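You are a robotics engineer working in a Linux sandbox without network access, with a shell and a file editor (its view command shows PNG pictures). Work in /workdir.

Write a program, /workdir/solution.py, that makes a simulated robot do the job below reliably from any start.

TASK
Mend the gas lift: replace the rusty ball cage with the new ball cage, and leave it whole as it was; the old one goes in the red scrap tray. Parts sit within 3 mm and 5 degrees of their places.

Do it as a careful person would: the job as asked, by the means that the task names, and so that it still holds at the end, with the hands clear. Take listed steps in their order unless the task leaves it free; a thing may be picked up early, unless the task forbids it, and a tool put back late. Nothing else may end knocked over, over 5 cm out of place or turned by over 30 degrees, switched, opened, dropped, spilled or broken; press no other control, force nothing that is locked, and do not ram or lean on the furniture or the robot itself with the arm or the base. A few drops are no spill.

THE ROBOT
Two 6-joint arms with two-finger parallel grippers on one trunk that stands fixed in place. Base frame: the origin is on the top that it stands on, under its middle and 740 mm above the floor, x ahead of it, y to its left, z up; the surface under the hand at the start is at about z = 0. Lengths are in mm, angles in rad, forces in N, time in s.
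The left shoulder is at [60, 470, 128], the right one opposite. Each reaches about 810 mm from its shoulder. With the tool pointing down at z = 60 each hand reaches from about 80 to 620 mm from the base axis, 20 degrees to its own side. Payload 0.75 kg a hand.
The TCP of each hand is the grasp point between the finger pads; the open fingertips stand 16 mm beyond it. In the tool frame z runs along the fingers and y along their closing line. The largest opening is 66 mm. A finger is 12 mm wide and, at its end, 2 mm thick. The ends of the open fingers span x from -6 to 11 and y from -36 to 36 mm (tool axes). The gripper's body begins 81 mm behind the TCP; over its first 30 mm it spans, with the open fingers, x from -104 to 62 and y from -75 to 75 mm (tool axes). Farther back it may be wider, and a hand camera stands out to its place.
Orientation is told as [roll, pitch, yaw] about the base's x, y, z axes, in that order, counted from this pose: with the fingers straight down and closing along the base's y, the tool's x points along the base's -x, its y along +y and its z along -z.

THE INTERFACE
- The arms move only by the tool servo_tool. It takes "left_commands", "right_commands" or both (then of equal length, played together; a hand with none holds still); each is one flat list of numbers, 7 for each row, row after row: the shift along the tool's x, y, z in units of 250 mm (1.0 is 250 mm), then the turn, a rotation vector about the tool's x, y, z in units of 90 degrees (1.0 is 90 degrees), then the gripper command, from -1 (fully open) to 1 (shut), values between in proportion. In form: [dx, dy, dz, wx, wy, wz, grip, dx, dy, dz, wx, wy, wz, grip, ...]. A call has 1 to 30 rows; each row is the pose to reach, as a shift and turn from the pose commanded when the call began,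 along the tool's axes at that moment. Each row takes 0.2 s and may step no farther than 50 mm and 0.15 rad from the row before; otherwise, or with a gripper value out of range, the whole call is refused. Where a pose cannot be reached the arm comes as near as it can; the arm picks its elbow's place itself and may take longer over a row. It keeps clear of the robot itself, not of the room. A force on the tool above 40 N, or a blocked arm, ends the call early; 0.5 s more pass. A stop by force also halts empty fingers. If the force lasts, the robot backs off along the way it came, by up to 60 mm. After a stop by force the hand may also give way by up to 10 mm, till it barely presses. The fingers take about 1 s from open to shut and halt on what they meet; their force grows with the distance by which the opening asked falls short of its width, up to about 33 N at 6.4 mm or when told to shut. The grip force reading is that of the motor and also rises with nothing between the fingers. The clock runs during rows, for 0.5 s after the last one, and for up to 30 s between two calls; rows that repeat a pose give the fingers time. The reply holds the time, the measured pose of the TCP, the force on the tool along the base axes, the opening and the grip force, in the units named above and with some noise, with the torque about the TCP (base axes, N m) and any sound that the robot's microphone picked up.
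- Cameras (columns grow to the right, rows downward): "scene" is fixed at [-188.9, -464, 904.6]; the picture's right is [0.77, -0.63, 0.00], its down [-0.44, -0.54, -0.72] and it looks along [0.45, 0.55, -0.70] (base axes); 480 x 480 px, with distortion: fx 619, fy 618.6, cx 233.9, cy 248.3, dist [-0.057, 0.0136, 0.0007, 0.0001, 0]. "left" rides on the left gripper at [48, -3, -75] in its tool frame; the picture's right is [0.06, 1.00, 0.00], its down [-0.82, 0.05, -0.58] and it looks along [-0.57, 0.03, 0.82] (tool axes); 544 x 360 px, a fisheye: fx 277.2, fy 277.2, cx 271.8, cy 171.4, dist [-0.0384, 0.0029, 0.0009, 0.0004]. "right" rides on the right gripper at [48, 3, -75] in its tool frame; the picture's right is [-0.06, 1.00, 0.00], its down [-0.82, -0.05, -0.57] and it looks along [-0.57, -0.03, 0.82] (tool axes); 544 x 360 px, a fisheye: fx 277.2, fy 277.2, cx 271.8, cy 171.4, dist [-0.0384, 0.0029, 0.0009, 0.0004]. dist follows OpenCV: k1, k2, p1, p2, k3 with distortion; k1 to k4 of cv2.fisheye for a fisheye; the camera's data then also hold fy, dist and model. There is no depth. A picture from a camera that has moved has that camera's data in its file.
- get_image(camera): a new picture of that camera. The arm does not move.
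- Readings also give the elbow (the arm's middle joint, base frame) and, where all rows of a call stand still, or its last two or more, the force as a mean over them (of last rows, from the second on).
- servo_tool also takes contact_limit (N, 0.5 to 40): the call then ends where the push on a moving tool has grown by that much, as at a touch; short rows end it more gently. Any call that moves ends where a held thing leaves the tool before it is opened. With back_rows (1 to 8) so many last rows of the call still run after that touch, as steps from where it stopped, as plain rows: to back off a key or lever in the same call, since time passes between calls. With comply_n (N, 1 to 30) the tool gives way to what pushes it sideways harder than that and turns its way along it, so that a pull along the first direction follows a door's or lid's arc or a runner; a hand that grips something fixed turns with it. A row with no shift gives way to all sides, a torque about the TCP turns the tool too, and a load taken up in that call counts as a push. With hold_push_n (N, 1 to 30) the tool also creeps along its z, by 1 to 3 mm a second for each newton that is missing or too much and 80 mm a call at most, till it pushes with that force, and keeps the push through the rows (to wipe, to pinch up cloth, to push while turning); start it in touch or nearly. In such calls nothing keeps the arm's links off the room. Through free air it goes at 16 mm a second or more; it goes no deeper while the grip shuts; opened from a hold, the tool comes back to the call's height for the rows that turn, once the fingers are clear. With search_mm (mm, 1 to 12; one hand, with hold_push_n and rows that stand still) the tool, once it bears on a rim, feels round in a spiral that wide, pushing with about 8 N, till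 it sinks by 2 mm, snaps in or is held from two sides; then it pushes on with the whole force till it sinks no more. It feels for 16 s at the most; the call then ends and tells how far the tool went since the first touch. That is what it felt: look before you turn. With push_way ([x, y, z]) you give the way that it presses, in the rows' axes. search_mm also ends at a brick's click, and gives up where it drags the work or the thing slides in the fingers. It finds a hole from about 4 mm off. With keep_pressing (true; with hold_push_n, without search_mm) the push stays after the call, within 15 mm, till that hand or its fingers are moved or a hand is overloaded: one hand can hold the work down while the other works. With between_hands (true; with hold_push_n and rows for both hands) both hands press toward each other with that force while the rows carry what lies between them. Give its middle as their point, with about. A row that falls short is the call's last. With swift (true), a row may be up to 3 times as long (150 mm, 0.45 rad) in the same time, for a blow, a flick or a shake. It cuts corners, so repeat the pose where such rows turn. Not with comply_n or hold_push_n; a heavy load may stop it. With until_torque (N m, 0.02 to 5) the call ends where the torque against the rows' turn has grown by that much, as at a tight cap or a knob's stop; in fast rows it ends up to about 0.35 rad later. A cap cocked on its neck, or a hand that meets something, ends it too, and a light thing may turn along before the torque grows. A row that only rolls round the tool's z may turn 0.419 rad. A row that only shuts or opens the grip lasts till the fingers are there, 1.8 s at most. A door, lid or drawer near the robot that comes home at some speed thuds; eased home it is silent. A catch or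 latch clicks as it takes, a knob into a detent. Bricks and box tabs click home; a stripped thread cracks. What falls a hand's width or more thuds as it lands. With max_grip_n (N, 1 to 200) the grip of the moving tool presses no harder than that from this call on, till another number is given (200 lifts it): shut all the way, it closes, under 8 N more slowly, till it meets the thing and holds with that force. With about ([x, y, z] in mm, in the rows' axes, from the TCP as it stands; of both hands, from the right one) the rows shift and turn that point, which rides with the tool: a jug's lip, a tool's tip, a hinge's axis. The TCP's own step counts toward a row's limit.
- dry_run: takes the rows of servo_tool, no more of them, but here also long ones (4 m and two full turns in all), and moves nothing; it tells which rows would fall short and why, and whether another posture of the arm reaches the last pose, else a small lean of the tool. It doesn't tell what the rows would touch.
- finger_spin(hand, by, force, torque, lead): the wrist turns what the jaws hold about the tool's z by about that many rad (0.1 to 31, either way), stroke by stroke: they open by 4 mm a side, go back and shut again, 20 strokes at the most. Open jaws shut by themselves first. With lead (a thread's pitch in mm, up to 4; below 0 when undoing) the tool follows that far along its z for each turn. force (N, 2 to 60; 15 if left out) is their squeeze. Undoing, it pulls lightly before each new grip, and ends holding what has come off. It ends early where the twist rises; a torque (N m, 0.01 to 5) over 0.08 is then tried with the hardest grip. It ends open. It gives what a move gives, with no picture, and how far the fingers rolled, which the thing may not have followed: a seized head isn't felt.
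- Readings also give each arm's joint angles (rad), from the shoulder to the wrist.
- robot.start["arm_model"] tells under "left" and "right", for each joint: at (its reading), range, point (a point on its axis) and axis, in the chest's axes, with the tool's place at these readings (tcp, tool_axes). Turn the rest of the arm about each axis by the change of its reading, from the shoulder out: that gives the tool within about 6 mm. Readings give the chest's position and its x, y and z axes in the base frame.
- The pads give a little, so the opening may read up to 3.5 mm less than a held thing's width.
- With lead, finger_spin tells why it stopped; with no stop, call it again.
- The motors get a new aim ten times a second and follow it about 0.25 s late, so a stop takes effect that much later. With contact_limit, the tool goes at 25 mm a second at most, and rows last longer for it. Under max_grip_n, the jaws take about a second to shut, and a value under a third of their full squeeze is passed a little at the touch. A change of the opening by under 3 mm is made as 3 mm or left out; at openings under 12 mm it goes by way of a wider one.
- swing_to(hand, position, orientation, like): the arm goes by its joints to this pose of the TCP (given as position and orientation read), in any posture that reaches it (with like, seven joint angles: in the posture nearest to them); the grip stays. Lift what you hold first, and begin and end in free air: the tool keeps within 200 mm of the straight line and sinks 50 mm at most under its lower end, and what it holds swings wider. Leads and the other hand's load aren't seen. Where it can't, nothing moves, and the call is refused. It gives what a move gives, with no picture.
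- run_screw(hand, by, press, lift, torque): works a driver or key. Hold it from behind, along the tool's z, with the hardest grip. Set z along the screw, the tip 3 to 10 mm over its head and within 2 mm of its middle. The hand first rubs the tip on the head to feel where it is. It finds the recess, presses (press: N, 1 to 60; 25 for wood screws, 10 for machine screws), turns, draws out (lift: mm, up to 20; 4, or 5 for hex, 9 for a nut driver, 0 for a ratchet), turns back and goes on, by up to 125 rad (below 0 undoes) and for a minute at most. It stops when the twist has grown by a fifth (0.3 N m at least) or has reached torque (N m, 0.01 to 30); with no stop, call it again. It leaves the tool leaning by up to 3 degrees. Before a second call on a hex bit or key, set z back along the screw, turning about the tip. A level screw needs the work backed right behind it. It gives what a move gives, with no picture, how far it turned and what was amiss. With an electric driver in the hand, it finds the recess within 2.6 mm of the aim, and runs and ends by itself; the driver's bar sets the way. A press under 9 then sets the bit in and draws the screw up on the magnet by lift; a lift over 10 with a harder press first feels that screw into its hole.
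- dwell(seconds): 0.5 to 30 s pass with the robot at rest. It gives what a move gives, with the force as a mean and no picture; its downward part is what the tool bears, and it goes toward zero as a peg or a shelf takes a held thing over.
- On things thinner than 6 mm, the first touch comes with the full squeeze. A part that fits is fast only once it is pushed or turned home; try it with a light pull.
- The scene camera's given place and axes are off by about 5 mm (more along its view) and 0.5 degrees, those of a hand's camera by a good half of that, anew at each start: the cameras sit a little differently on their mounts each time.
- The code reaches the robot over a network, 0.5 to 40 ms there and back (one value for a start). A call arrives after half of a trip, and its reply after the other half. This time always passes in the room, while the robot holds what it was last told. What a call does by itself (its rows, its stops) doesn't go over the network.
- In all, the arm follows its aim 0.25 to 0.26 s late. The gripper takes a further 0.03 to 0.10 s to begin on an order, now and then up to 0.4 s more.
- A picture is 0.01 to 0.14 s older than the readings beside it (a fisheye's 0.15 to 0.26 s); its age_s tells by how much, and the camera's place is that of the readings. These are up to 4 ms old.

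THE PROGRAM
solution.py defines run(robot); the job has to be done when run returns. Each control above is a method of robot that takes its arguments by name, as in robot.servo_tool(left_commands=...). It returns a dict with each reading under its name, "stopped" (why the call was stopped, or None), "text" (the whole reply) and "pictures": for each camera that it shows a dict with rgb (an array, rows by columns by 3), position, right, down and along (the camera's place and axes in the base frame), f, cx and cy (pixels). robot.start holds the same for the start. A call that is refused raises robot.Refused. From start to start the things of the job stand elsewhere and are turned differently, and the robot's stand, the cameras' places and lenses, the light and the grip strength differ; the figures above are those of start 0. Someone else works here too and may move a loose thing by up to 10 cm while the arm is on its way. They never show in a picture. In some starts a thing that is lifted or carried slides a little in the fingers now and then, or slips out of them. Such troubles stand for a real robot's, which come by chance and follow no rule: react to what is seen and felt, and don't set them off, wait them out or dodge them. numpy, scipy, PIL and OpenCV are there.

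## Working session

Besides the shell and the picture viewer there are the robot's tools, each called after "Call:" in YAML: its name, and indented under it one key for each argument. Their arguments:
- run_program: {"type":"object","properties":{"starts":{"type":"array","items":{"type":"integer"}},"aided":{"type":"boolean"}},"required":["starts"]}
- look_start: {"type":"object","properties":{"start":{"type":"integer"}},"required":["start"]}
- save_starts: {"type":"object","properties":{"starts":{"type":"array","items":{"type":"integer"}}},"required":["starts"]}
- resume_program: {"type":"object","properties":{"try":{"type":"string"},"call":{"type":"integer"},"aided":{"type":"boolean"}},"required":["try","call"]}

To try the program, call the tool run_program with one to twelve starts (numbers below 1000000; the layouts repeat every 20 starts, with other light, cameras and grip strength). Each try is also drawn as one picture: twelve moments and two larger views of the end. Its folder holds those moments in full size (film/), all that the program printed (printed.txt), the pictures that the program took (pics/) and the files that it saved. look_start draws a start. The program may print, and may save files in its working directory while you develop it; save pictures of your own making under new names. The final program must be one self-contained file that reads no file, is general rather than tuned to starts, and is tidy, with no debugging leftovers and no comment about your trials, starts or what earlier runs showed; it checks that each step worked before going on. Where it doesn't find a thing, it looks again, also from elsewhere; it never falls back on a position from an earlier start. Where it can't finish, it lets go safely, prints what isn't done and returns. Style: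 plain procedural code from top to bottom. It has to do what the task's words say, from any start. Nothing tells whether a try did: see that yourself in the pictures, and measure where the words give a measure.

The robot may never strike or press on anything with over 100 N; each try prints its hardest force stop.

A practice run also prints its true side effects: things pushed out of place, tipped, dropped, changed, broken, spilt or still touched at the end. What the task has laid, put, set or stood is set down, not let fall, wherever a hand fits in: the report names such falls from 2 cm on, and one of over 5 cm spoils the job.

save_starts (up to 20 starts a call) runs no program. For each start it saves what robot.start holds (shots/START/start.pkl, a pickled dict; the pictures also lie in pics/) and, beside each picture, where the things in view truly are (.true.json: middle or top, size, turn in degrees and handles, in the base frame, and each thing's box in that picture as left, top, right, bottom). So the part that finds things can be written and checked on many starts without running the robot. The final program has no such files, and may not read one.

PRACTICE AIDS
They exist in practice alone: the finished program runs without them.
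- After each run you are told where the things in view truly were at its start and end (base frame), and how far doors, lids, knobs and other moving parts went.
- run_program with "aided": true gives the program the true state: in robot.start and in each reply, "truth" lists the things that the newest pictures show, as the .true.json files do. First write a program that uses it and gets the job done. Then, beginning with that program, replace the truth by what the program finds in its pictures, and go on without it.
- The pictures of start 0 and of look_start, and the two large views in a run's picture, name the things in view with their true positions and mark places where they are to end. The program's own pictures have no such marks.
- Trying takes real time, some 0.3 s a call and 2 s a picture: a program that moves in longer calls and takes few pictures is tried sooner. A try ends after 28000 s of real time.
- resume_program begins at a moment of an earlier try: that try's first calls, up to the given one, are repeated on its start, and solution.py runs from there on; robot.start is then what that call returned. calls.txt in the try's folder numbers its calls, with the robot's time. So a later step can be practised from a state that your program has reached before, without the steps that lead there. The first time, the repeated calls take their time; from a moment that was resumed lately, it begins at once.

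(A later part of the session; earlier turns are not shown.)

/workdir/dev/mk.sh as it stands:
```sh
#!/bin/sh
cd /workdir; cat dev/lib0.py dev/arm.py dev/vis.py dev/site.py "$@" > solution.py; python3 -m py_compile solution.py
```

```bash
cd /workdir && cat mk.sh && cat lg.sh && wc -l src/*.py && cat src/a_base.py
```

```text
#!/bin/bash
# mk.sh [resume tuple] [experiment.py] -> dev build ; mk.sh final -> clean build
cd /workdir
cat src/a_base.py src/b_vision.py src/c_find.py src/d_move.py src/e_job.py > solution.py
if [ "$1" != final ]; then cat src/dev.py >> solution.py; echo "RESUME = ${1:-None}" >> solution.py; [ -n "$2" ] && cat $2 >> solution.py; fi
python3 -c "import ast;ast.parse(open('solution.py').read())"; wc -l solution.py
#!/bin/bash
# lg.sh run from to : log between calls, compact
awk -v a=${2:-0} -v b=${3:-99999} '{c=substr($0,2,4)+0; if(c>=a&&c<=b) print}' /workdir/runs/$1/log.txt | sed 's/  */ /g; s/\[ /[/g; s/ sag .*//' | cut -c1-160
  238 src/a_base.py
  171 src/b_vision.py
  133 src/c_find.py
  163 src/d_move.py
   82 src/dev.py
  383 src/e_job.py
 1170 total
"""Replaces the rusty ball cage of the gas lift with the new one, using the right arm and its camera.

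Lengths are in mm, in the base frame. A part's foot is the middle of its underside."""
from itertools import islice
from types import SimpleNamespace

import cv2
import numpy as np
from scipy.spatial.transform import Rotation

UP = np.array([0., 0., 1.])

# The arm: its six moving joints, how far friction lets each trail its aim, how far each gives to the arm's weight per
# mm of lever, and how far each may be misread.
JOINTS = [0, 1, 3, 4, 5, 6]
FINE_JOINTS = [0, 2, 4]
PLAY = np.array([3., 17.5, 7., 5., 4.5, 4.]) / 1000
GIVE, BALANCED_LEVER = np.array([0, 7.5e-5, 1.7e-5, 0, 0, 0]), 220
MISREADING = np.radians([1.5, .5, .8, 3.5, 1.3, 3.])
DRIFT = np.radians([.25, .25, .3, .4, .4, .4])

# The hand, in tool axes: the middle of the fingertips, a finger's outline and edges, and balls that cover the hand.
HOME_AXES = np.diag([-1., 1., -1.])
FULL_OPENING = 66.
TIP = np.array([2.5, 0., 16.])
FINGER_OUTLINE = np.array([[8.5, -.8, 16], [8.5, 3, 16], [17, 24, -28], [26, 8, -34], [26, 40, -40], [0, 90, -70],
                           [-30, 60, -70], [-33, 6, -65], [-3, -.8, 16]])
FINGER_EDGES = np.array([[[6.7, 0, 16], [-1.7, 0, 16]], [[-2.4, 0, 15], [-19.4, 4.75, -30]],
                         [[7.4, 1.85, 16], [13.4, 16.7, -16]]])
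BODY_BALLS = np.array([[x, y, -101, 20] for x in np.linspace(-88, 46, 5) for y in np.linspace(-59, 59, 5)])
FINGER_BALLS = np.array([[0, y * side, z, r] for side in (-1, 1)
                         for y, z, r in ((0, 6, 12), (22, 6, 14), (40, -25, 22), (45, -60, 25))] + [[48, 0, -75, 25]])

# The bench: the robot's trunk (x, y, radius, top), the TCP's height for crossing, and poses to look from (distance and
# azimuth from the shoulder, dip). Counted from the lift: the walls behind it and to its right, and the leaflet's corner.
TRUNK = [[0, 0, 55, 45], [0, 0, 30, 2000]]
CRUISE = 292.
LOOKOUTS = [(435, 58, 90), (430, 38, 90), (340, 70, 60), (400, 78, 90), (330, 58, 90), (330, 30, 90), (270, 80, 90),
            (220, 10, 90), (400, 8, 90), (220, 45, 90), (300, 40, 60), (300, 8, 60)]
BACK_WALL, SIDE_WALL = 363, -490
LEAFLET, LEAFLET_FACING = np.array([171, 7, 0]), np.array([-.89, 0, .46])
TRAY_FLOOR, PEG_SEAT = 4, 19

# The lift: its plate, and the profiles (radius, height) of its clamp and of what stays on it.
PLATE = np.array([[56, 60.6, 8], [-56, 60.6, 8], [-56, -60.6, 8], [56, -60.6, 8]])
CLAMP = [(36, 9), (36, 60)]
ROD_TOP = 249.5
ROD = [(4, 216), (4, ROD_TOP - 1), (3, ROD_TOP)]
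CORE = [[(14, 60), (14, 148)], [(5, 150), (5, 196)], [(11, 200), (11, 212)], [(13, 212), (13, 216)], ROD]

# The loose parts: heights of foot and top on the lift, diameter, profile inside the bevels, radius of the hole, height
# of the fingertips' hold, and tint.
GREY = (.32, .33, .35)
PARTS = {
    'cap': (225, 260, 54, [(27, 0), (27, 27.7), (23.1, 35)], 0, 12, GREY),
    'clip': (238, 248, 22, [(10.4, .4), (10.4, 9.6)], 4.3, 1.5, (.505, .39, .105)),
    'brass washer': (233, 237, 28, [(13.8, .2), (13.8, 3.8)], 4.6, .3, (.445, .38, .175)),
    'column': (73, 233, 50, [(25, 0), (25, 115), (23.1, 159.5)], 4.6, 105, GREY),
    'fibre washer': (226, 229.5, 24, [(11.9, .1), (11.9, 3.4)], 4.6, 1.4, (.565, .23, .205)),
    'race': (222, 226, 26, [(12.8, .2), (12.8, 3.8)], 4.6, 0, GREY),
    'rusty cage': (216, 222, 24, [(11.6, .7), (11.6, 5.3)], 4.6, 1.6, (.47, .305, .225)),
    'new cage': (216, 222, 24, [(11.6, .7), (11.6, 5.3)], 4.6, 1, GREY),
}
COVERING = ['cap', 'clip', 'brass washer', 'column', 'fibre washer', 'race']
PUSH_FITS = ('clip', 'cap')

# Where the column has little room: its foot's height before and after, and the height of the point to keep on the axis.
COLUMN_NARROWS = [(241, 220, 0), (161, 143, 0), (102, 66, 105)]


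class Trouble(Exception):
    """The job cannot go on."""


class Missed(Exception):
    """A part is not where, or not held as, it should be; the step is worth another try."""


class Slipped(Missed):
    """The held part has left the fingers."""


# ---------------------------------------------------------------- geometry

def unit(v):
    return np.asarray(v, float) / np.linalg.norm(v)


def turn(vector):
    return cv2.Rodrigues(np.asarray(vector, float))[0]


def turn_of(R):
    return Rotation.from_matrix(R).as_rotvec()


def at_height(p, z):
    return np.array([p[0], p[1], z], float)


def level(azimuth):
    return np.array([np.cos(np.radians(azimuth)), np.sin(np.radians(azimuth)), 0.])


def tool_axes(azimuth, dip=90.):
    """The fingers point toward the azimuth and dip below level (degrees); they close on a level line."""
    z = level(azimuth) * np.cos(np.radians(dip)) - UP * np.sin(np.radians(dip))
    y = level(azimuth + 90)
    return np.column_stack([np.cross(y, z), y, z])


# ---------------------------------------------------------------- the arm

def make_arm(robot, hand):
    model, chest = robot.start['arm_model'][hand], np.array(robot.start['chest position'], float)
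    arm = SimpleNamespace(
        robot=robot, hand=hand, zero=np.array(model['at'])[JOINTS], limits=np.array(model['range'])[JOINTS],
        points=np.array(model['point'])[JOINTS] + chest, axes=[unit(model['axis'][j]) for j in JOINTS],
        tcp=np.array(model['tcp']) + chest, tool=Rotation.from_matrix(np.array(model['tool_axes']).T).as_matrix(),
        offset=np.zeros(6), sag=np.zeros(6), way=np.zeros(6), grip=-1., drag=0., held=None, snapped=False)
    take_reading(arm, robot.start)
    arm.motor, arm.home = arm.q, (arm.p, arm.R)
    camera = robot.start['pictures'][hand]
    arm.eye = arm.R.T @ (camera['position'] - arm.p)
    arm.lens = turn(turn_of(arm.R.T @ np.column_stack([camera['right'], camera['down'], camera['along']])))
    return arm


def forward(arm, q):
    """Place and axes of the TCP, the Jacobian, and the joints' places."""
    R, shift, points, axes = np.eye(3), np.zeros(3), [], []
    for point, axis, angle in zip(arm.points, arm.axes, q - arm.zero):
        points.append(R @ point + shift)
        axes.append(R @ axis)
        Q = turn(axis * angle)
        shift, R = shift + R @ (point - Q @ point), R @ Q
    p, points, axes = R @ arm.tcp + shift, np.array(points), np.array(axes)
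    return p, R @ arm.tool, np.vstack([np.cross(axes, p - points).T, axes.T]), points


def inverse(arm, p, R, q):
    """Motor angles that truly put the TCP there, or None."""
    weight = np.array([1, 1, 1, 200, 200, 200.])
    for _ in range(40):
        p1, R1, J, _ = forward(arm, q + arm.offset)
        miss, J = np.r_[p - p1, turn_of(R @ R1.T)] * weight, J * weight[:, None]
        if np.abs(miss).max() < .02:
            return q
        change = np.linalg.solve(J.T @ J + 25 * np.eye(6), J.T @ miss)
        q = np.clip(q + change * min(1, .3 / np.abs(change).max()), arm.limits[:, 0] + .05, arm.limits[:, 1] - .05)
    return None


def take_reading(arm, reply):
    """Fuses the read pose and joint angles into one set of motor angles."""
    def read(name):
        return np.array(reply[f'{arm.hand}_{name}'], float)
    q = read('joint angles')[JOINTS]
    p, R, J, _ = forward(arm, q)
    read_axes = Rotation.from_euler('xyz', read('orientation')).as_matrix() @ HOME_AXES
    weight = 1 / np.array([.08, .08, .08, .002, .002, .002])
    miss, J = np.r_[read('position') - p, turn_of(read_axes @ R.T)] * weight, J * weight[:, None]
    arm.q = q + np.linalg.solve(J.T @ J + np.eye(6) / .0012 ** 2, J.T @ miss)
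    arm.reply, arm.force, arm.width = reply, read('ft_force'), float(read('gripper_width'))
    arm.snapped |= 'snap' in reply['text']
    set_offset(arm, arm.offset)


def set_offset(arm, offset):
    """The offset is what the true joint angles have beyond the read ones."""
    arm.offset = offset
    arm.p, arm.R, arm.J, _ = forward(arm, arm.q + offset)


def drive(arm, aims):
    """Plays motor aims as rows, with rows put in between long steps. Tells whether they all ran."""
    rows = []
    for start, end in zip([arm.motor] + aims, aims):
        (p0, R0), (p1, R1) = forward(arm, start)[:2], forward(arm, end)[:2]
        count = 1 + int(max(np.linalg.norm(p1 - p0) / 45, np.linalg.norm(turn_of(R0.T @ R1)) / .135))
        rows += [start + (end - start) * k / count for k in range(1, count + 1)]
    for first in range(0, len(rows), 30):
        (p0, R0), numbers = forward(arm, arm.motor)[:2], []
        for arm.motor in rows[first:first + 30]:
            p, R = forward(arm, arm.motor)[:2]
            numbers += [*(R0.T @ (p - p0) / 250), *(turn_of(R0.T @ R) / (np.pi / 2)), arm.grip]
        take_reading(arm, arm.robot.servo_tool(**{f'{arm.hand}_commands': [float(x) for x in numbers]}))
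        if arm.reply['stopped'] or 'approached as far' in arm.reply['text']:
            arm.motor, arm.way = arm.q, np.zeros(6)
            return False
    return True


def centred(arm, q):
    """The motor aims that leave each joint at these angles in the middle of its play."""
    return q + arm.sag + GIVE * (forward(arm, q)[2][2] + BALANCED_LEVER)


def follow(arm, path):
    """Moves along motor angles, leading each joint by its play, and learns how the joints sag."""
    start = arm.q
    ways = np.clip(np.diff([start] + path, axis=0) / .0005, -1, 1)
    aims = [centred(arm, q) + PLAY * way for q, way in zip(path, ways)]
    taut = ways[-1] * np.isin(range(6), FINE_JOINTS)
    if not drive(arm, [centred(arm, start) + .8 * PLAY * ways[0], *aims, aims[-1], centred(arm, path[-1]) + PLAY * taut]):
        return False
    arm.way = taut
    arm.sag = np.clip(arm.sag + np.where((arm.q - start) * ways[-1] > .01, .4, .15) * (path[-1] - arm.q), -.04, .04)
    return True


def nudge(arm, point, shift):
    """Shifts a point of the tool a little, by the three joints with the least play."""
    J = (arm.J[:3] + np.cross(arm.J[3:].T, arm.R @ point).T)[:, FINE_JOINTS]
    angles = np.zeros(6)
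    angles[FINE_JOINTS] = np.linalg.solve(J, shift)
    angles[FINE_JOINTS] *= np.abs(angles[FINE_JOINTS]) * np.linalg.norm(J, axis=0) > .1
    way = np.where(angles == 0, arm.way, np.sign(angles))
    aim, arm.way = arm.motor + angles + .8 * PLAY * (way - arm.way), way
    return drive(arm, [aim])


def set_grip(arm, opening):
    arm.grip = 1 - 2 * min(opening, FULL_OPENING) / FULL_OPENING
    drive(arm, [arm.motor] * 2)


def place_of(arm, point):
    return arm.p + arm.R @ point


def bearing(arm, p):
    """The azimuth of a place as seen from the shoulder, in degrees."""
    return np.degrees(np.arctan2(*(p - arm.points[0])[1::-1]))


def around_shoulder(arm, distance, azimuth, z):
    return at_height(arm.points[0] + distance * level(azimuth), z)
```

```bash
cd /workdir && cat src/b_vision.py src/c_find.py
```

```text
# ---------------------------------------------------------------- shapes

def circle(centre, axis, radius, count=48):
    u = unit(np.cross(axis, [.3, 1., .1]))
    v, angle = np.cross(axis, u), np.arange(count)[:, None] * 2 * np.pi / count
    return centre + radius * (np.cos(angle) * u + np.sin(angle) * v), np.cos(angle) * v - np.sin(angle) * u


def segment(p, q, count=12):
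    return p + (q - p) * ((np.arange(count) + .5) / count)[:, None], np.tile(unit(q - p), (count, 1))


def join(lines):
    return tuple(np.concatenate(x) for x in zip(*lines))


def outline(eye, solids):
    """Points and tangents on the rims and flanks of round solids, each given by its foot, axis and profile."""
    lines = []
    for foot, axis, profile in solids:
        out = eye - foot - axis * ((eye - foot) @ axis)
        near = min(profile[0][0] / np.linalg.norm(out), .999)
        long = np.r_[False, np.diff(profile, axis=0)[:, 1] > 15, False]
        for k, (radius, z) in enumerate(profile):
            if not (long[k] and long[k + 1]):
                lines.append(circle(foot + z * axis, axis, radius))
            for side in (1, -1) * int(long[k]):
                way = near * unit(out) + side * np.sqrt(1 - near ** 2) * np.cross(axis, unit(out))
                lower_radius, lower = profile[k - 1]
                lines.append(segment(foot + (lower + 2) * axis + lower_radius * way, foot + (z - 2) * axis + radius * way,
                                     int(8 + (z - lower) / 6)))
    return join(lines)


def hidden(X, eye, solids):
    """Which points lie behind one of the solids."""
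    behind = np.zeros(len(X), bool)
    for foot, axis, profile in solids:
        start_z, ray_z = (eye - foot) @ axis, (X - eye) @ axis + 1e-9
        start, ray = eye - foot - start_z * axis, X - eye - ray_z[:, None] * axis
        a, b = (ray * ray).sum(1) + 1e-9, ray @ start
        for (lower_radius, lower), (radius, z) in zip(profile, profile[1:]):
            root = np.sqrt(np.maximum(b * b - a * (start @ start - (min(lower_radius, radius) - .15) ** 2), 0))
            ends = np.sort([(lower + .1 - start_z) / ray_z, (z - .1 - start_z) / ray_z], axis=0)
            behind |= np.maximum((-b - root) / a, ends[0]).clip(0) < np.minimum((root - b) / a, ends[1]).clip(None, 1)
    return behind


# ---------------------------------------------------------------- pictures

def make_picture(data):
    rgb = cv2.GaussianBlur(data['rgb'].astype(np.float32), (0, 0), .6)
    return SimpleNamespace(rgb=rgb, data=data, mask=np.zeros(rgb.shape[:2], np.uint8), eye=np.array(data['position']),
                           axes=np.column_stack([data['right'], data['down'], data['along']]))


def project(pic, X):
    """Pixels of points given in the camera's axes."""
    c, k, off_axis = pic.data, pic.data['dist'], np.hypot(X[..., 0], X[..., 1]) + 1e-9
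    angle = np.arctan2(off_axis, X[..., 2])
    if c['model'] == 'fisheye':
        size = angle * np.polyval([k[3], k[2], k[1], k[0], 1], angle ** 2)
    else:
        slope = np.tan(np.minimum(angle, 1.))
        size = slope * np.polyval([k[4], k[1], k[0], 1], slope ** 2)
    return X[..., :2] * (size / off_axis)[..., None] * [c['f'], c['fy']] + [c['cx'], c['cy']]


def pixels(pic, X):
    return project(pic, (X - pic.eye) @ pic.axes)


def sample(image, px):
    return cv2.remap(image, px.astype(np.float32), None, cv2.INTER_LINEAR, borderMode=cv2.BORDER_REPLICATE)


def in_view(pic, px):
    size = np.array(pic.mask.shape[::-1])
    cell = np.clip(px, 0, size - 1).astype(int)
    return ((px > 2) & (px < size - 3)).all(-1) & (pic.mask[cell[..., 1], cell[..., 0]] == 0)


def look(arm):
    """A picture of the hand's camera, with the fingers masked."""
    pic = make_picture(arm.robot.get_image(camera=arm.hand)['pictures'][arm.hand])
    for side in (-1, 1):
        corners = (FINGER_OUTLINE + [0, arm.width / 2, 0]) * [1, side, 1]
        rim = join([segment(p, q) for p, q in zip(corners, np.roll(corners, -1, 0))])[0]
        cv2.fillPoly(pic.mask, [np.round(project(pic, (rim - arm.eye) @ arm.lens)).astype(np.int32)], 1)
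    pic.eye, pic.axes = arm.p + arm.R @ arm.eye, arm.R @ arm.lens
    return pic


def image_lines(pic, X, T):
    """Pixels and normals of edge points given in the camera's axes."""
    px = project(pic, X)
    along = project(pic, X + .05 * T) - px
    return px, along[:, ::-1] * [1, -1] / (np.linalg.norm(along, axis=1)[:, None] + 1e-12)


def nearest_edges(pic, px, normal, reach):
    """Distance along each normal to the likeliest edge, and that edge's contrast."""
    steps = np.arange(-reach - .5, reach + .6, .5)
    at, along = px[:, None] + normal[:, None] * steps[:, None], (normal[:, ::-1] * [1, -1])[:, None]
    profile = sum(sample(pic.rgb, at + k * along) for k in (-1, 0, 1)) / 3
    slope = np.linalg.norm(profile[:, 2:] - profile[:, :-2], axis=2)
    peak = (slope[:, 1:-1] >= slope[:, :-2]) & (slope[:, 1:-1] > slope[:, 2:])
    best = (peak * np.sqrt(slope[:, 1:-1]) * np.exp(-(steps[2:-2] / reach) ** 2)).argmax(1)
    before, top, after = (slope[np.arange(len(px)), best + k] for k in range(3))
    shift = .25 * np.clip((before - after) / (before - 2 * top + after - 1e-6), -1, 1)
    return steps[best + 2] + shift, top * peak.any(1)


def fit_edges(pic, model, mean, spread, start=None, reaches=(6, 4, 3, 2, 2)):
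    """Fits a model, which gives points, tangents and which of them show, to the picture's edges.

    The prior is mean + spread @ unit noise. Gives the values, the share of points on an edge, and the new spread."""
    u = np.zeros(len(mean)) if start is None else np.linalg.solve(spread, start - mean)
    for reach in reaches:
        x = mean + spread @ u
        X, T, shown = model(x, True)
        px, normal = image_lines(pic, X, T)
        shown = shown & in_view(pic, px)
        if shown.sum() < 12:
            return mean, 0., spread
        px, normal = px[shown], normal[shown]
        distance, contrast = nearest_edges(pic, px, normal, reach)
        J = np.column_stack([((project(pic, model(x + e, False)[0][shown]) - px) * normal).sum(1) * 100
                             for e in spread.T / 100])
        miss = distance
        for width in (1, .6, .35, .25):
            weight = np.clip((contrast - 2) / 8, 0, 1) / (1 + (miss / (width * reach)) ** 2) ** 2
            information = J.T @ (J * weight[:, None]) + np.eye(len(u))
            change = np.linalg.solve(information, J.T @ (weight * distance) - u)
            miss = distance - J @ change
        u = u + change
    share = np.mean((np.abs(miss) < .8) & (contrast > 4))
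    return mean + spread @ u, share, spread @ np.linalg.cholesky(np.linalg.inv(information))


def edge_field(rgb, valid):
    """Each pixel's edge direction as a doubled angle, about 1 long on clear edges."""
    rgb = cv2.GaussianBlur(rgb, (0, 0), .8)
    gx, gy = cv2.Sobel(rgb, -1, 1, 0) / 8, cv2.Sobel(rgb, -1, 0, 1) / 8
    field = np.dstack([(gx * gx - gy * gy).sum(2), 2 * (gx * gy).sum(2)])
    return field * (valid / (np.linalg.norm(field, axis=2) + 12))[..., None].astype(np.float32)


def best_shift(field, px, normal, reach):
    """The shift in the picture that lays these points best on its edges, and how well."""
    steps = np.arange(-reach, reach + 1, 1.5)
    shifts = np.stack(np.meshgrid(steps, steps), -1).reshape(-1, 2)
    found = cv2.remap(field, (px + shifts[:, None]).astype(np.float32), None, cv2.INTER_LINEAR)
    match = found[..., 0] * (normal[:, 0] ** 2 - normal[:, 1] ** 2) + found[..., 1] * 2 * normal[:, 0] * normal[:, 1]
    score = (match * np.abs(match)).mean(1)
    return shifts[score.argmax()], score.max()


def top_view(pic, centre, reach, cell):
    """The level plane through the centre as seen from above: colours, what shows, and each cell's place."""
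    steps = np.arange(-reach, reach + cell / 2, cell)
    X = centre + np.stack(np.broadcast_arrays(steps, steps[:, None], 0), -1)
    px = pixels(pic, X)
    return sample(pic.rgb, px), in_view(pic, px), X


def tint(rgb):
    """Colour without brightness."""
    return (rgb + 3.) / (np.sum(rgb + 3., axis=-1, keepdims=True))


# ---------------------------------------------------------------- finding things

def calibrate_camera(arm, pic):
    """Finds the camera's true mount from the edges of the open fingers."""
    pic.mask[:] = 0
    X, T = join([segment(*(edge + [0, arm.width / 2, 0]) * [1, side, 1], 20) for edge in FINGER_EDGES for side in (-1, 1)])

    def model(x, _):
        axes = turn(x[3:]) @ arm.lens
        return (X - x[:3]) @ axes, T @ axes, np.ones(len(X), bool)
    x, share, _ = fit_edges(pic, model, np.r_[arm.eye, 0, 0, 0], np.diag([3, 3, 3, .005, .005, .005]),
                            reaches=(16, 12, 8, 4, 2, 2))
    if share > .7:
        arm.eye, arm.lens = x[:3], turn(x[3:]) @ arm.lens
    return share > .7


def search(pic, part, around, reach):
    """The likeliest places of a part's foot on the level of a given place, best first."""
    cell, score = max(part.radius / 14, np.linalg.norm(around + part.height * UP - pic.eye) / 330), 0.
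    for radius, height in part.profile[-2 if part.hole == 0 else -1:] + [(part.hole, part.height)] * (part.hole > 0):
        rgb, valid, X = top_view(pic, around + height * UP, reach + 2 * part.radius, cell)
        steps = np.arange(-int(radius / cell) - 3, int(radius / cell) + 4)
        distance, angle = np.hypot(steps, steps[:, None]) * cell, 2 * np.arctan2(steps[:, None], steps)
        ring = np.exp(-((distance - radius) / cell) ** 2)
        field = edge_field(rgb, valid)
        score = score + sum(cv2.filter2D(field[..., k], -1, ring * wave(angle) / ring.sum())
                            for k, wave in enumerate((np.cos, np.sin))) * (1 if radius > part.hole else .4)
    steps = np.arange(-int(part.radius / cell), int(part.radius / cell) + 1) * cell
    face = np.abs(np.hypot(steps, steps[:, None]) - .68 * part.radius) < .15 * part.radius
    colour = tint(cv2.filter2D(rgb, -1, face / face.sum()))
    score = score * np.exp(-(np.linalg.norm(colour - part.tint, axis=2) / .16) ** 2)
    peaks = np.argwhere((score == cv2.dilate(score, np.ones((15, 15)))) & (score > .12))
    return [at_height(X[i, j], around[2]) for i, j in sorted(peaks, key=lambda ij: -score[ij[0], ij[1]])[:4]]


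def fit_part(pic, part, foot, axis, spread, blockers=(), reach=0):
    """A part's foot and axis from its edges, and the share of them that fit. The spread is (mm, mm high, rad)."""
    def pose(x):
        tilted = turn([x[3], x[4], 0]) @ axis
        return x[:3] - part.hold * tilted, tilted

    def model(x, check):
        foot, axis = pose(x)
        solid, top = [(foot, axis, part.profile)], foot + part.height * axis
        lines = [outline(pic.eye, solid)] + [circle(end, axis, part.hole, 24) for end in (top, foot + part.profile[0][1] * axis) if part.hole]
        X, T = join(lines)
        shown = check and ~hidden(X, pic.eye, solid)
        if check and part.hole:
            ray = pic.eye - X[-24:]
            shown[-24:] = np.linalg.norm(X[-24:] + ray * ((top - X[-24:]) @ axis / (ray @ axis))[:, None] - top, axis=1) < part.hole
        return (X - pic.eye) @ pic.axes, T @ pic.axes, check and shown & ~hidden(X, pic.eye, blockers)
    mean, spread = np.r_[foot + part.hold * axis, 0, 0], np.diag(np.array(spread)[[0, 0, 1, 2, 2]])
    start = align(pic, model, mean, spread, mean, reach) if reach else mean
    x, share, _ = fit_edges(pic, model, mean, spread, start, (4, 3, 2, 2))
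    return *pose(x), share


def align(pic, model, mean, spread, x, reach, groups=(slice(None),)):
    """A rough fit: each group of a model's points is shifted as a whole to where it matches best."""
    field = edge_field(pic.rgb, pic.mask == 0)
    X, T, shown = model(x, True)
    px, normal = image_lines(pic, X, T)
    shown, shift, used = shown & in_view(pic, px), np.zeros_like(px), np.zeros(len(px), bool)
    for group in groups:
        points = np.arange(len(px))[group][shown[group]]
        if len(points) > 15:
            shift[points], used[points] = best_shift(field, px[points], normal[points], reach)[0], True
    J = np.column_stack([(project(pic, model(x + e, False)[0][used]) - px[used]).ravel() * 100 for e in spread.T / 100])
    pull = J.T @ shift[used].ravel() / 50 - np.linalg.solve(spread, x - mean)
    return x + spread @ np.linalg.solve(J.T @ J / 50 + np.eye(len(x)), pull)


def plate_edges(centre, yaw):
    corners = centre + PLATE @ turn(yaw * UP).T
    return join([segment(.92 * p + .08 * q, .08 * p + .92 * q, 20) for p, q in zip(corners, np.roll(corners, -1, 0))])


def lift_solids(site, centre):
    """The solids of the lift as it stands now, leaving out those that the column covers."""
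    covered = site.parts['column'] in site.stack
    return [(centre, UP, profile) for profile in ([ROD] if covered else CORE)] + [
        (centre + part.seat * UP, UP, part.profile) for part in site.stack if not covered or part.top > 230]


def is_upright(arm):
    return arm.R[2, 2] < -.97


def pin_height(arm, site, mean, variance):
    """Narrows the joints' offsets to those with which the fingertips were at the cap's top when they touched it."""
    p, R, J, _ = forward(arm, site.touch + mean[:6])
    slope = np.r_[J[2] + np.cross(J[3:].T, R @ TIP)[:, 2], 0, 0, 0]
    gain = variance @ slope / (slope @ variance @ slope + .1 ** 2)
    return mean + gain * (site.parts['cap'].top - (p + R @ TIP)[2]), variance - np.outer(gain, slope @ variance)


def fit_lift(arm, pic, site, reaches):
    """Fits the joints' offsets and the lift's place and yaw to the lift's edges."""
    def model(x, check):
        p, R = forward(arm, arm.q + x[:6])[:2]
        eye, axes, centre = p + R @ arm.eye, R @ arm.lens, np.r_[x[6:8], 0]
        solids = lift_solids(site, centre)
        X, T = join([plate_edges(centre, x[8]), outline(eye, solids)])
        load = [(p + R @ arm.held.foot, R @ arm.held.axis, arm.held.profile)] if arm.held else []
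        return (X - eye) @ axes, T @ axes, check and ~hidden(X, eye, solids + [(centre, UP, CLAMP)] + load)
    mean = np.r_[site.offset, site.centre[:2], site.yaw]
    variance = site.spread @ site.spread.T + np.diag(np.r_[DRIFT, 0, 0, 0] ** 2)
    if site.touch is not None and is_upright(arm):
        mean, variance = pin_height(arm, site, mean, variance)
    x, spread = mean, np.linalg.cholesky(variance)
    for reach in reaches:
        x = align(pic, model, mean, spread, x, reach, (slice(80), slice(80, None)))
    return fit_edges(pic, model, mean, spread, x)


def adopt(arm, pic, site, x, spread):
    """Takes over a fit of the lift. The offsets change with the posture, so only those of the upright hand are kept."""
    set_offset(arm, x[:6])
    site.centre = np.r_[x[6:8], 0]
    if is_upright(arm):
        site.offset, site.yaw, site.spread = x[:6], x[8], spread
    pic.eye, pic.axes = arm.p + arm.R @ arm.eye, arm.R @ arm.lens


def plate_yaw(pic, centre):
    field, scores = edge_field(pic.rgb, pic.mask == 0), {}
    for yaw in np.radians(np.arange(0, 180, 6)):
        X, T = plate_edges(centre, yaw)
        scores[yaw] = best_shift(field, *image_lines(pic, (X - pic.eye) @ pic.axes, T @ pic.axes), 30)[1]
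    return max(scores, key=scores.get)
```

```bash
cd /workdir && cat src/d_move.py
```

```text
# ---------------------------------------------------------------- moving about

def obstacles(site):
    """Rows of x, y, radius and top for the upright things that the arm must keep clear of."""
    rows = list(TRUNK)
    if site.centre is not None:
        rows += [[*site.centre[:2], 48, 62], [*site.centre[:2], 14, ROD_TOP]]
        rows += [[*site.centre[:2], part.radius, part.top] for part in site.stack]
    rows += [[*part.place[:2], part.radius, part.place[2] + part.height]
             for part in site.parts.values() if part.place is not None]
    return np.array(rows, float)


def clearance(arm, site, q, with_fingers):
    """The least gap between the room and the forearm and hand, with or without the fingers and their load."""
    p, R, _, joints = forward(arm, q + arm.offset)
    hand = [BODY_BALLS, FINGER_BALLS] if with_fingers else [BODY_BALLS]
    if with_fingers and arm.held:
        part = arm.held
        hand.append([[*(part.foot + part.axis * z), part.radius] for z in np.arange(.8 * part.radius, part.height + 15, 20)])
    hand = np.concatenate(hand)
    links = np.r_[np.linspace(joints[2], joints[4], 12), np.linspace(joints[4], p - 110 * R[:, 2], 3)]
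    X, radii = np.r_[p + hand[:, :3] @ R.T, links], np.r_[hand[:, 3], np.full(len(links), 35.)]
    things = obstacles(site)
    beside = np.linalg.norm(X[:, None, :2] - things[:, :2], axis=2) - things[:, 2]
    gaps = [np.hypot(beside.clip(0), (X[:, 2:] - things[:, 3]).clip(0)).min(1)]
    if site.centre is not None:
        X = X - site.centre
        gaps += [BACK_WALL - X[:, 0], X[:, 1] - SIDE_WALL,
                 np.hypot(((X - LEAFLET) @ LEAFLET_FACING).clip(0), (LEAFLET[1] - X[:, 1]).clip(0))]
    return (np.min(gaps, axis=0) - radii).min()


def straight(arm, q, p, R, stride=30.):
    """Motor angles along the straight line from q to a pose, or None."""
    p0, R0 = forward(arm, q + arm.offset)[:2]
    swing = turn_of(R0.T @ R)
    count, path = 1 + int(max(np.linalg.norm(p - p0) / stride, np.linalg.norm(swing) / .09)), []
    for k in range(1, count + 1):
        q = inverse(arm, p0 + (p - p0) * k / count, R0 @ turn(swing * k / count), q)
        if q is None:
            return None
        path.append(q)
    return path


def reaching(arm, p, R):
    """Motor angles for a pose in the arm's usual posture, or None."""
    return inverse(arm, p, R, np.r_[np.radians(bearing(arm, p)), .3, 1.2, 0, 1.5, 0])


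def ladder(arm, p, R, skew):
    """Corners that lead from a pose to the height for crossing: straight up, and on inward where that is out of reach.

    Close to the shoulder they lead outward, or the elbow would swing back too far."""
    cruise, inward = CRUISE + (arm.held.hold if arm.held else 0), -level(bearing(arm, p) + skew)
    if np.linalg.norm((p - arm.points[0])[:2]) < 240 and p[2] < cruise - 60:
        return [(p + 40 * UP, R), (around_shoulder(arm, 260, bearing(arm, p) + skew, cruise), R)]
    upward = [at_height(p, z) for z in np.arange(cruise, p[2], -30.)]
    slanted = [at_height(p + inward * distance, cruise) for distance in range(20, 300, 20)]
    corners = []
    for choices in (upward, slanted):
        if p[2] < cruise and not any(corner[2] == cruise for corner in corners):
            corners += islice((c for c in choices if reaching(arm, c + 8 * UP, R) is not None), 1)
    return [(corner, R) for corner in corners]


def route(arm, site, p, R):
    """Motor angles along a clear way to a pose, or None: direct if it is short, else up, across and down."""
    best = min(5, clearance(arm, site, arm.q, False) - 1), None
    for skew in [None] * int(np.linalg.norm((p - arm.p)[:2]) < 160) + [0, 20, -20, 40, -40]:
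        corners = [] if skew is None else ladder(arm, arm.p, arm.R, skew) + ladder(arm, p, R, skew)[::-1]
        path, gap = [arm.q], np.inf
        for corner in corners + [(p, R)]:
            sideways = np.linalg.norm((corner[0] - forward(arm, path[-1] + arm.offset)[0])[:2]) > 6
            leg = straight(arm, path[-1], *corner)
            if leg is None:
                break
            path, gap = path + leg, min(gap, *(clearance(arm, site, q, sideways) for q in leg))
        else:
            if gap > 15:
                return path[1:]
            if gap > best[0]:
                best = gap, path[1:]
    return best[1]


def check_moved(arm, done):
    part = arm.held
    if part and arm.width < part.width - 6:
        arm.held, part.place = None, at_height(place_of(arm, part.foot), 0)
        raise Slipped('it slipped out of the fingers')
    if not done:
        raise Missed('the arm was stopped on its way')


def travel(arm, site, point, target, R):
    """Brings a point of the tool to the target, clear of everything. Tells whether there was a way."""
    path = route(arm, site, target - R @ point, R)
    if path:
        check_moved(arm, follow(arm, path))
    return bool(path)


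def must_travel(arm, site, point, target, R):
    if not travel(arm, site, point, target, R):
        raise Trouble(f'there is no clear way to {np.round(target)}')


def slide(arm, point, target, R=None, stride=12.):
    """Brings a point of the tool straight to the target, where the way is known to be clear."""
    R = arm.R if R is None else R
    path = straight(arm, arm.q, target - R @ point, R, stride)
    if path is None:
        raise Trouble(f'{np.round(target)} is out of reach')
    check_moved(arm, follow(arm, path))


def rise(arm, height):
    slide(arm, TIP, place_of(arm, TIP) + height * UP)


def descend(arm, point, target, press=5., step=2.2):
    """Lowers a point of the tool to the target in short steps, steering it sideways on the way.

    Tells whether it came to bear on something, or snapped in, first. Friction shows in the force, so only its rise counts."""
    free, owed, arm.snapped = max(arm.force[2], arm.drag), 0., False
    while True:
        miss, before = target - place_of(arm, point), arm.p[2]
        if miss[2] > -.5:
            return False
        left = max(-miss[2] - min(owed, 1.5), .6)
        down = left / max(round(left / step), 1)
        check_moved(arm, nudge(arm, point, at_height(.7 * miss, -down)))
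        sunk = before - arm.p[2]
        owed = max(owed + down - sunk, 0)
        if arm.snapped or sunk < .6 * down and (arm.force[2] > free + press or owed > 1.2 * press):
            return True
        if sunk > .6 * down and owed < 1.5:
            free = arm.drag = max(arm.force[2], .5 * (free + arm.force[2]))


def ease(arm):
    """Takes the push off the tool without lifting it."""
    arm.way = np.zeros(6)
    drive(arm, [np.where(np.isin(range(6), FINE_JOINTS), centred(arm, arm.q), arm.motor)])


def choose_axes(arm, site, target, dips, headroom=120):
    """The plainest orientation in which the fingertips reach a place with room to spare, or None."""
    best = -np.inf, None
    for dip in dips:
        for swivel in (0, 20, -20, 40, -40, 60, -60, 80, -80, 100, -100):
            R = tool_axes(bearing(arm, target) + swivel, dip)
            postures = [reaching(arm, target + z * UP - R @ TIP, R) for z in (-12, headroom / 2, headroom)]
            if all(q is not None for q in postures):
                gap = min(clearance(arm, site, q, False) for q in postures)
                merit = min(gap, 30) - abs(swivel) / 8 - (dips[0] - dip) / 3
                if gap > 8 and merit > best[0]:
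                    best = merit, R
    return best[1]
```

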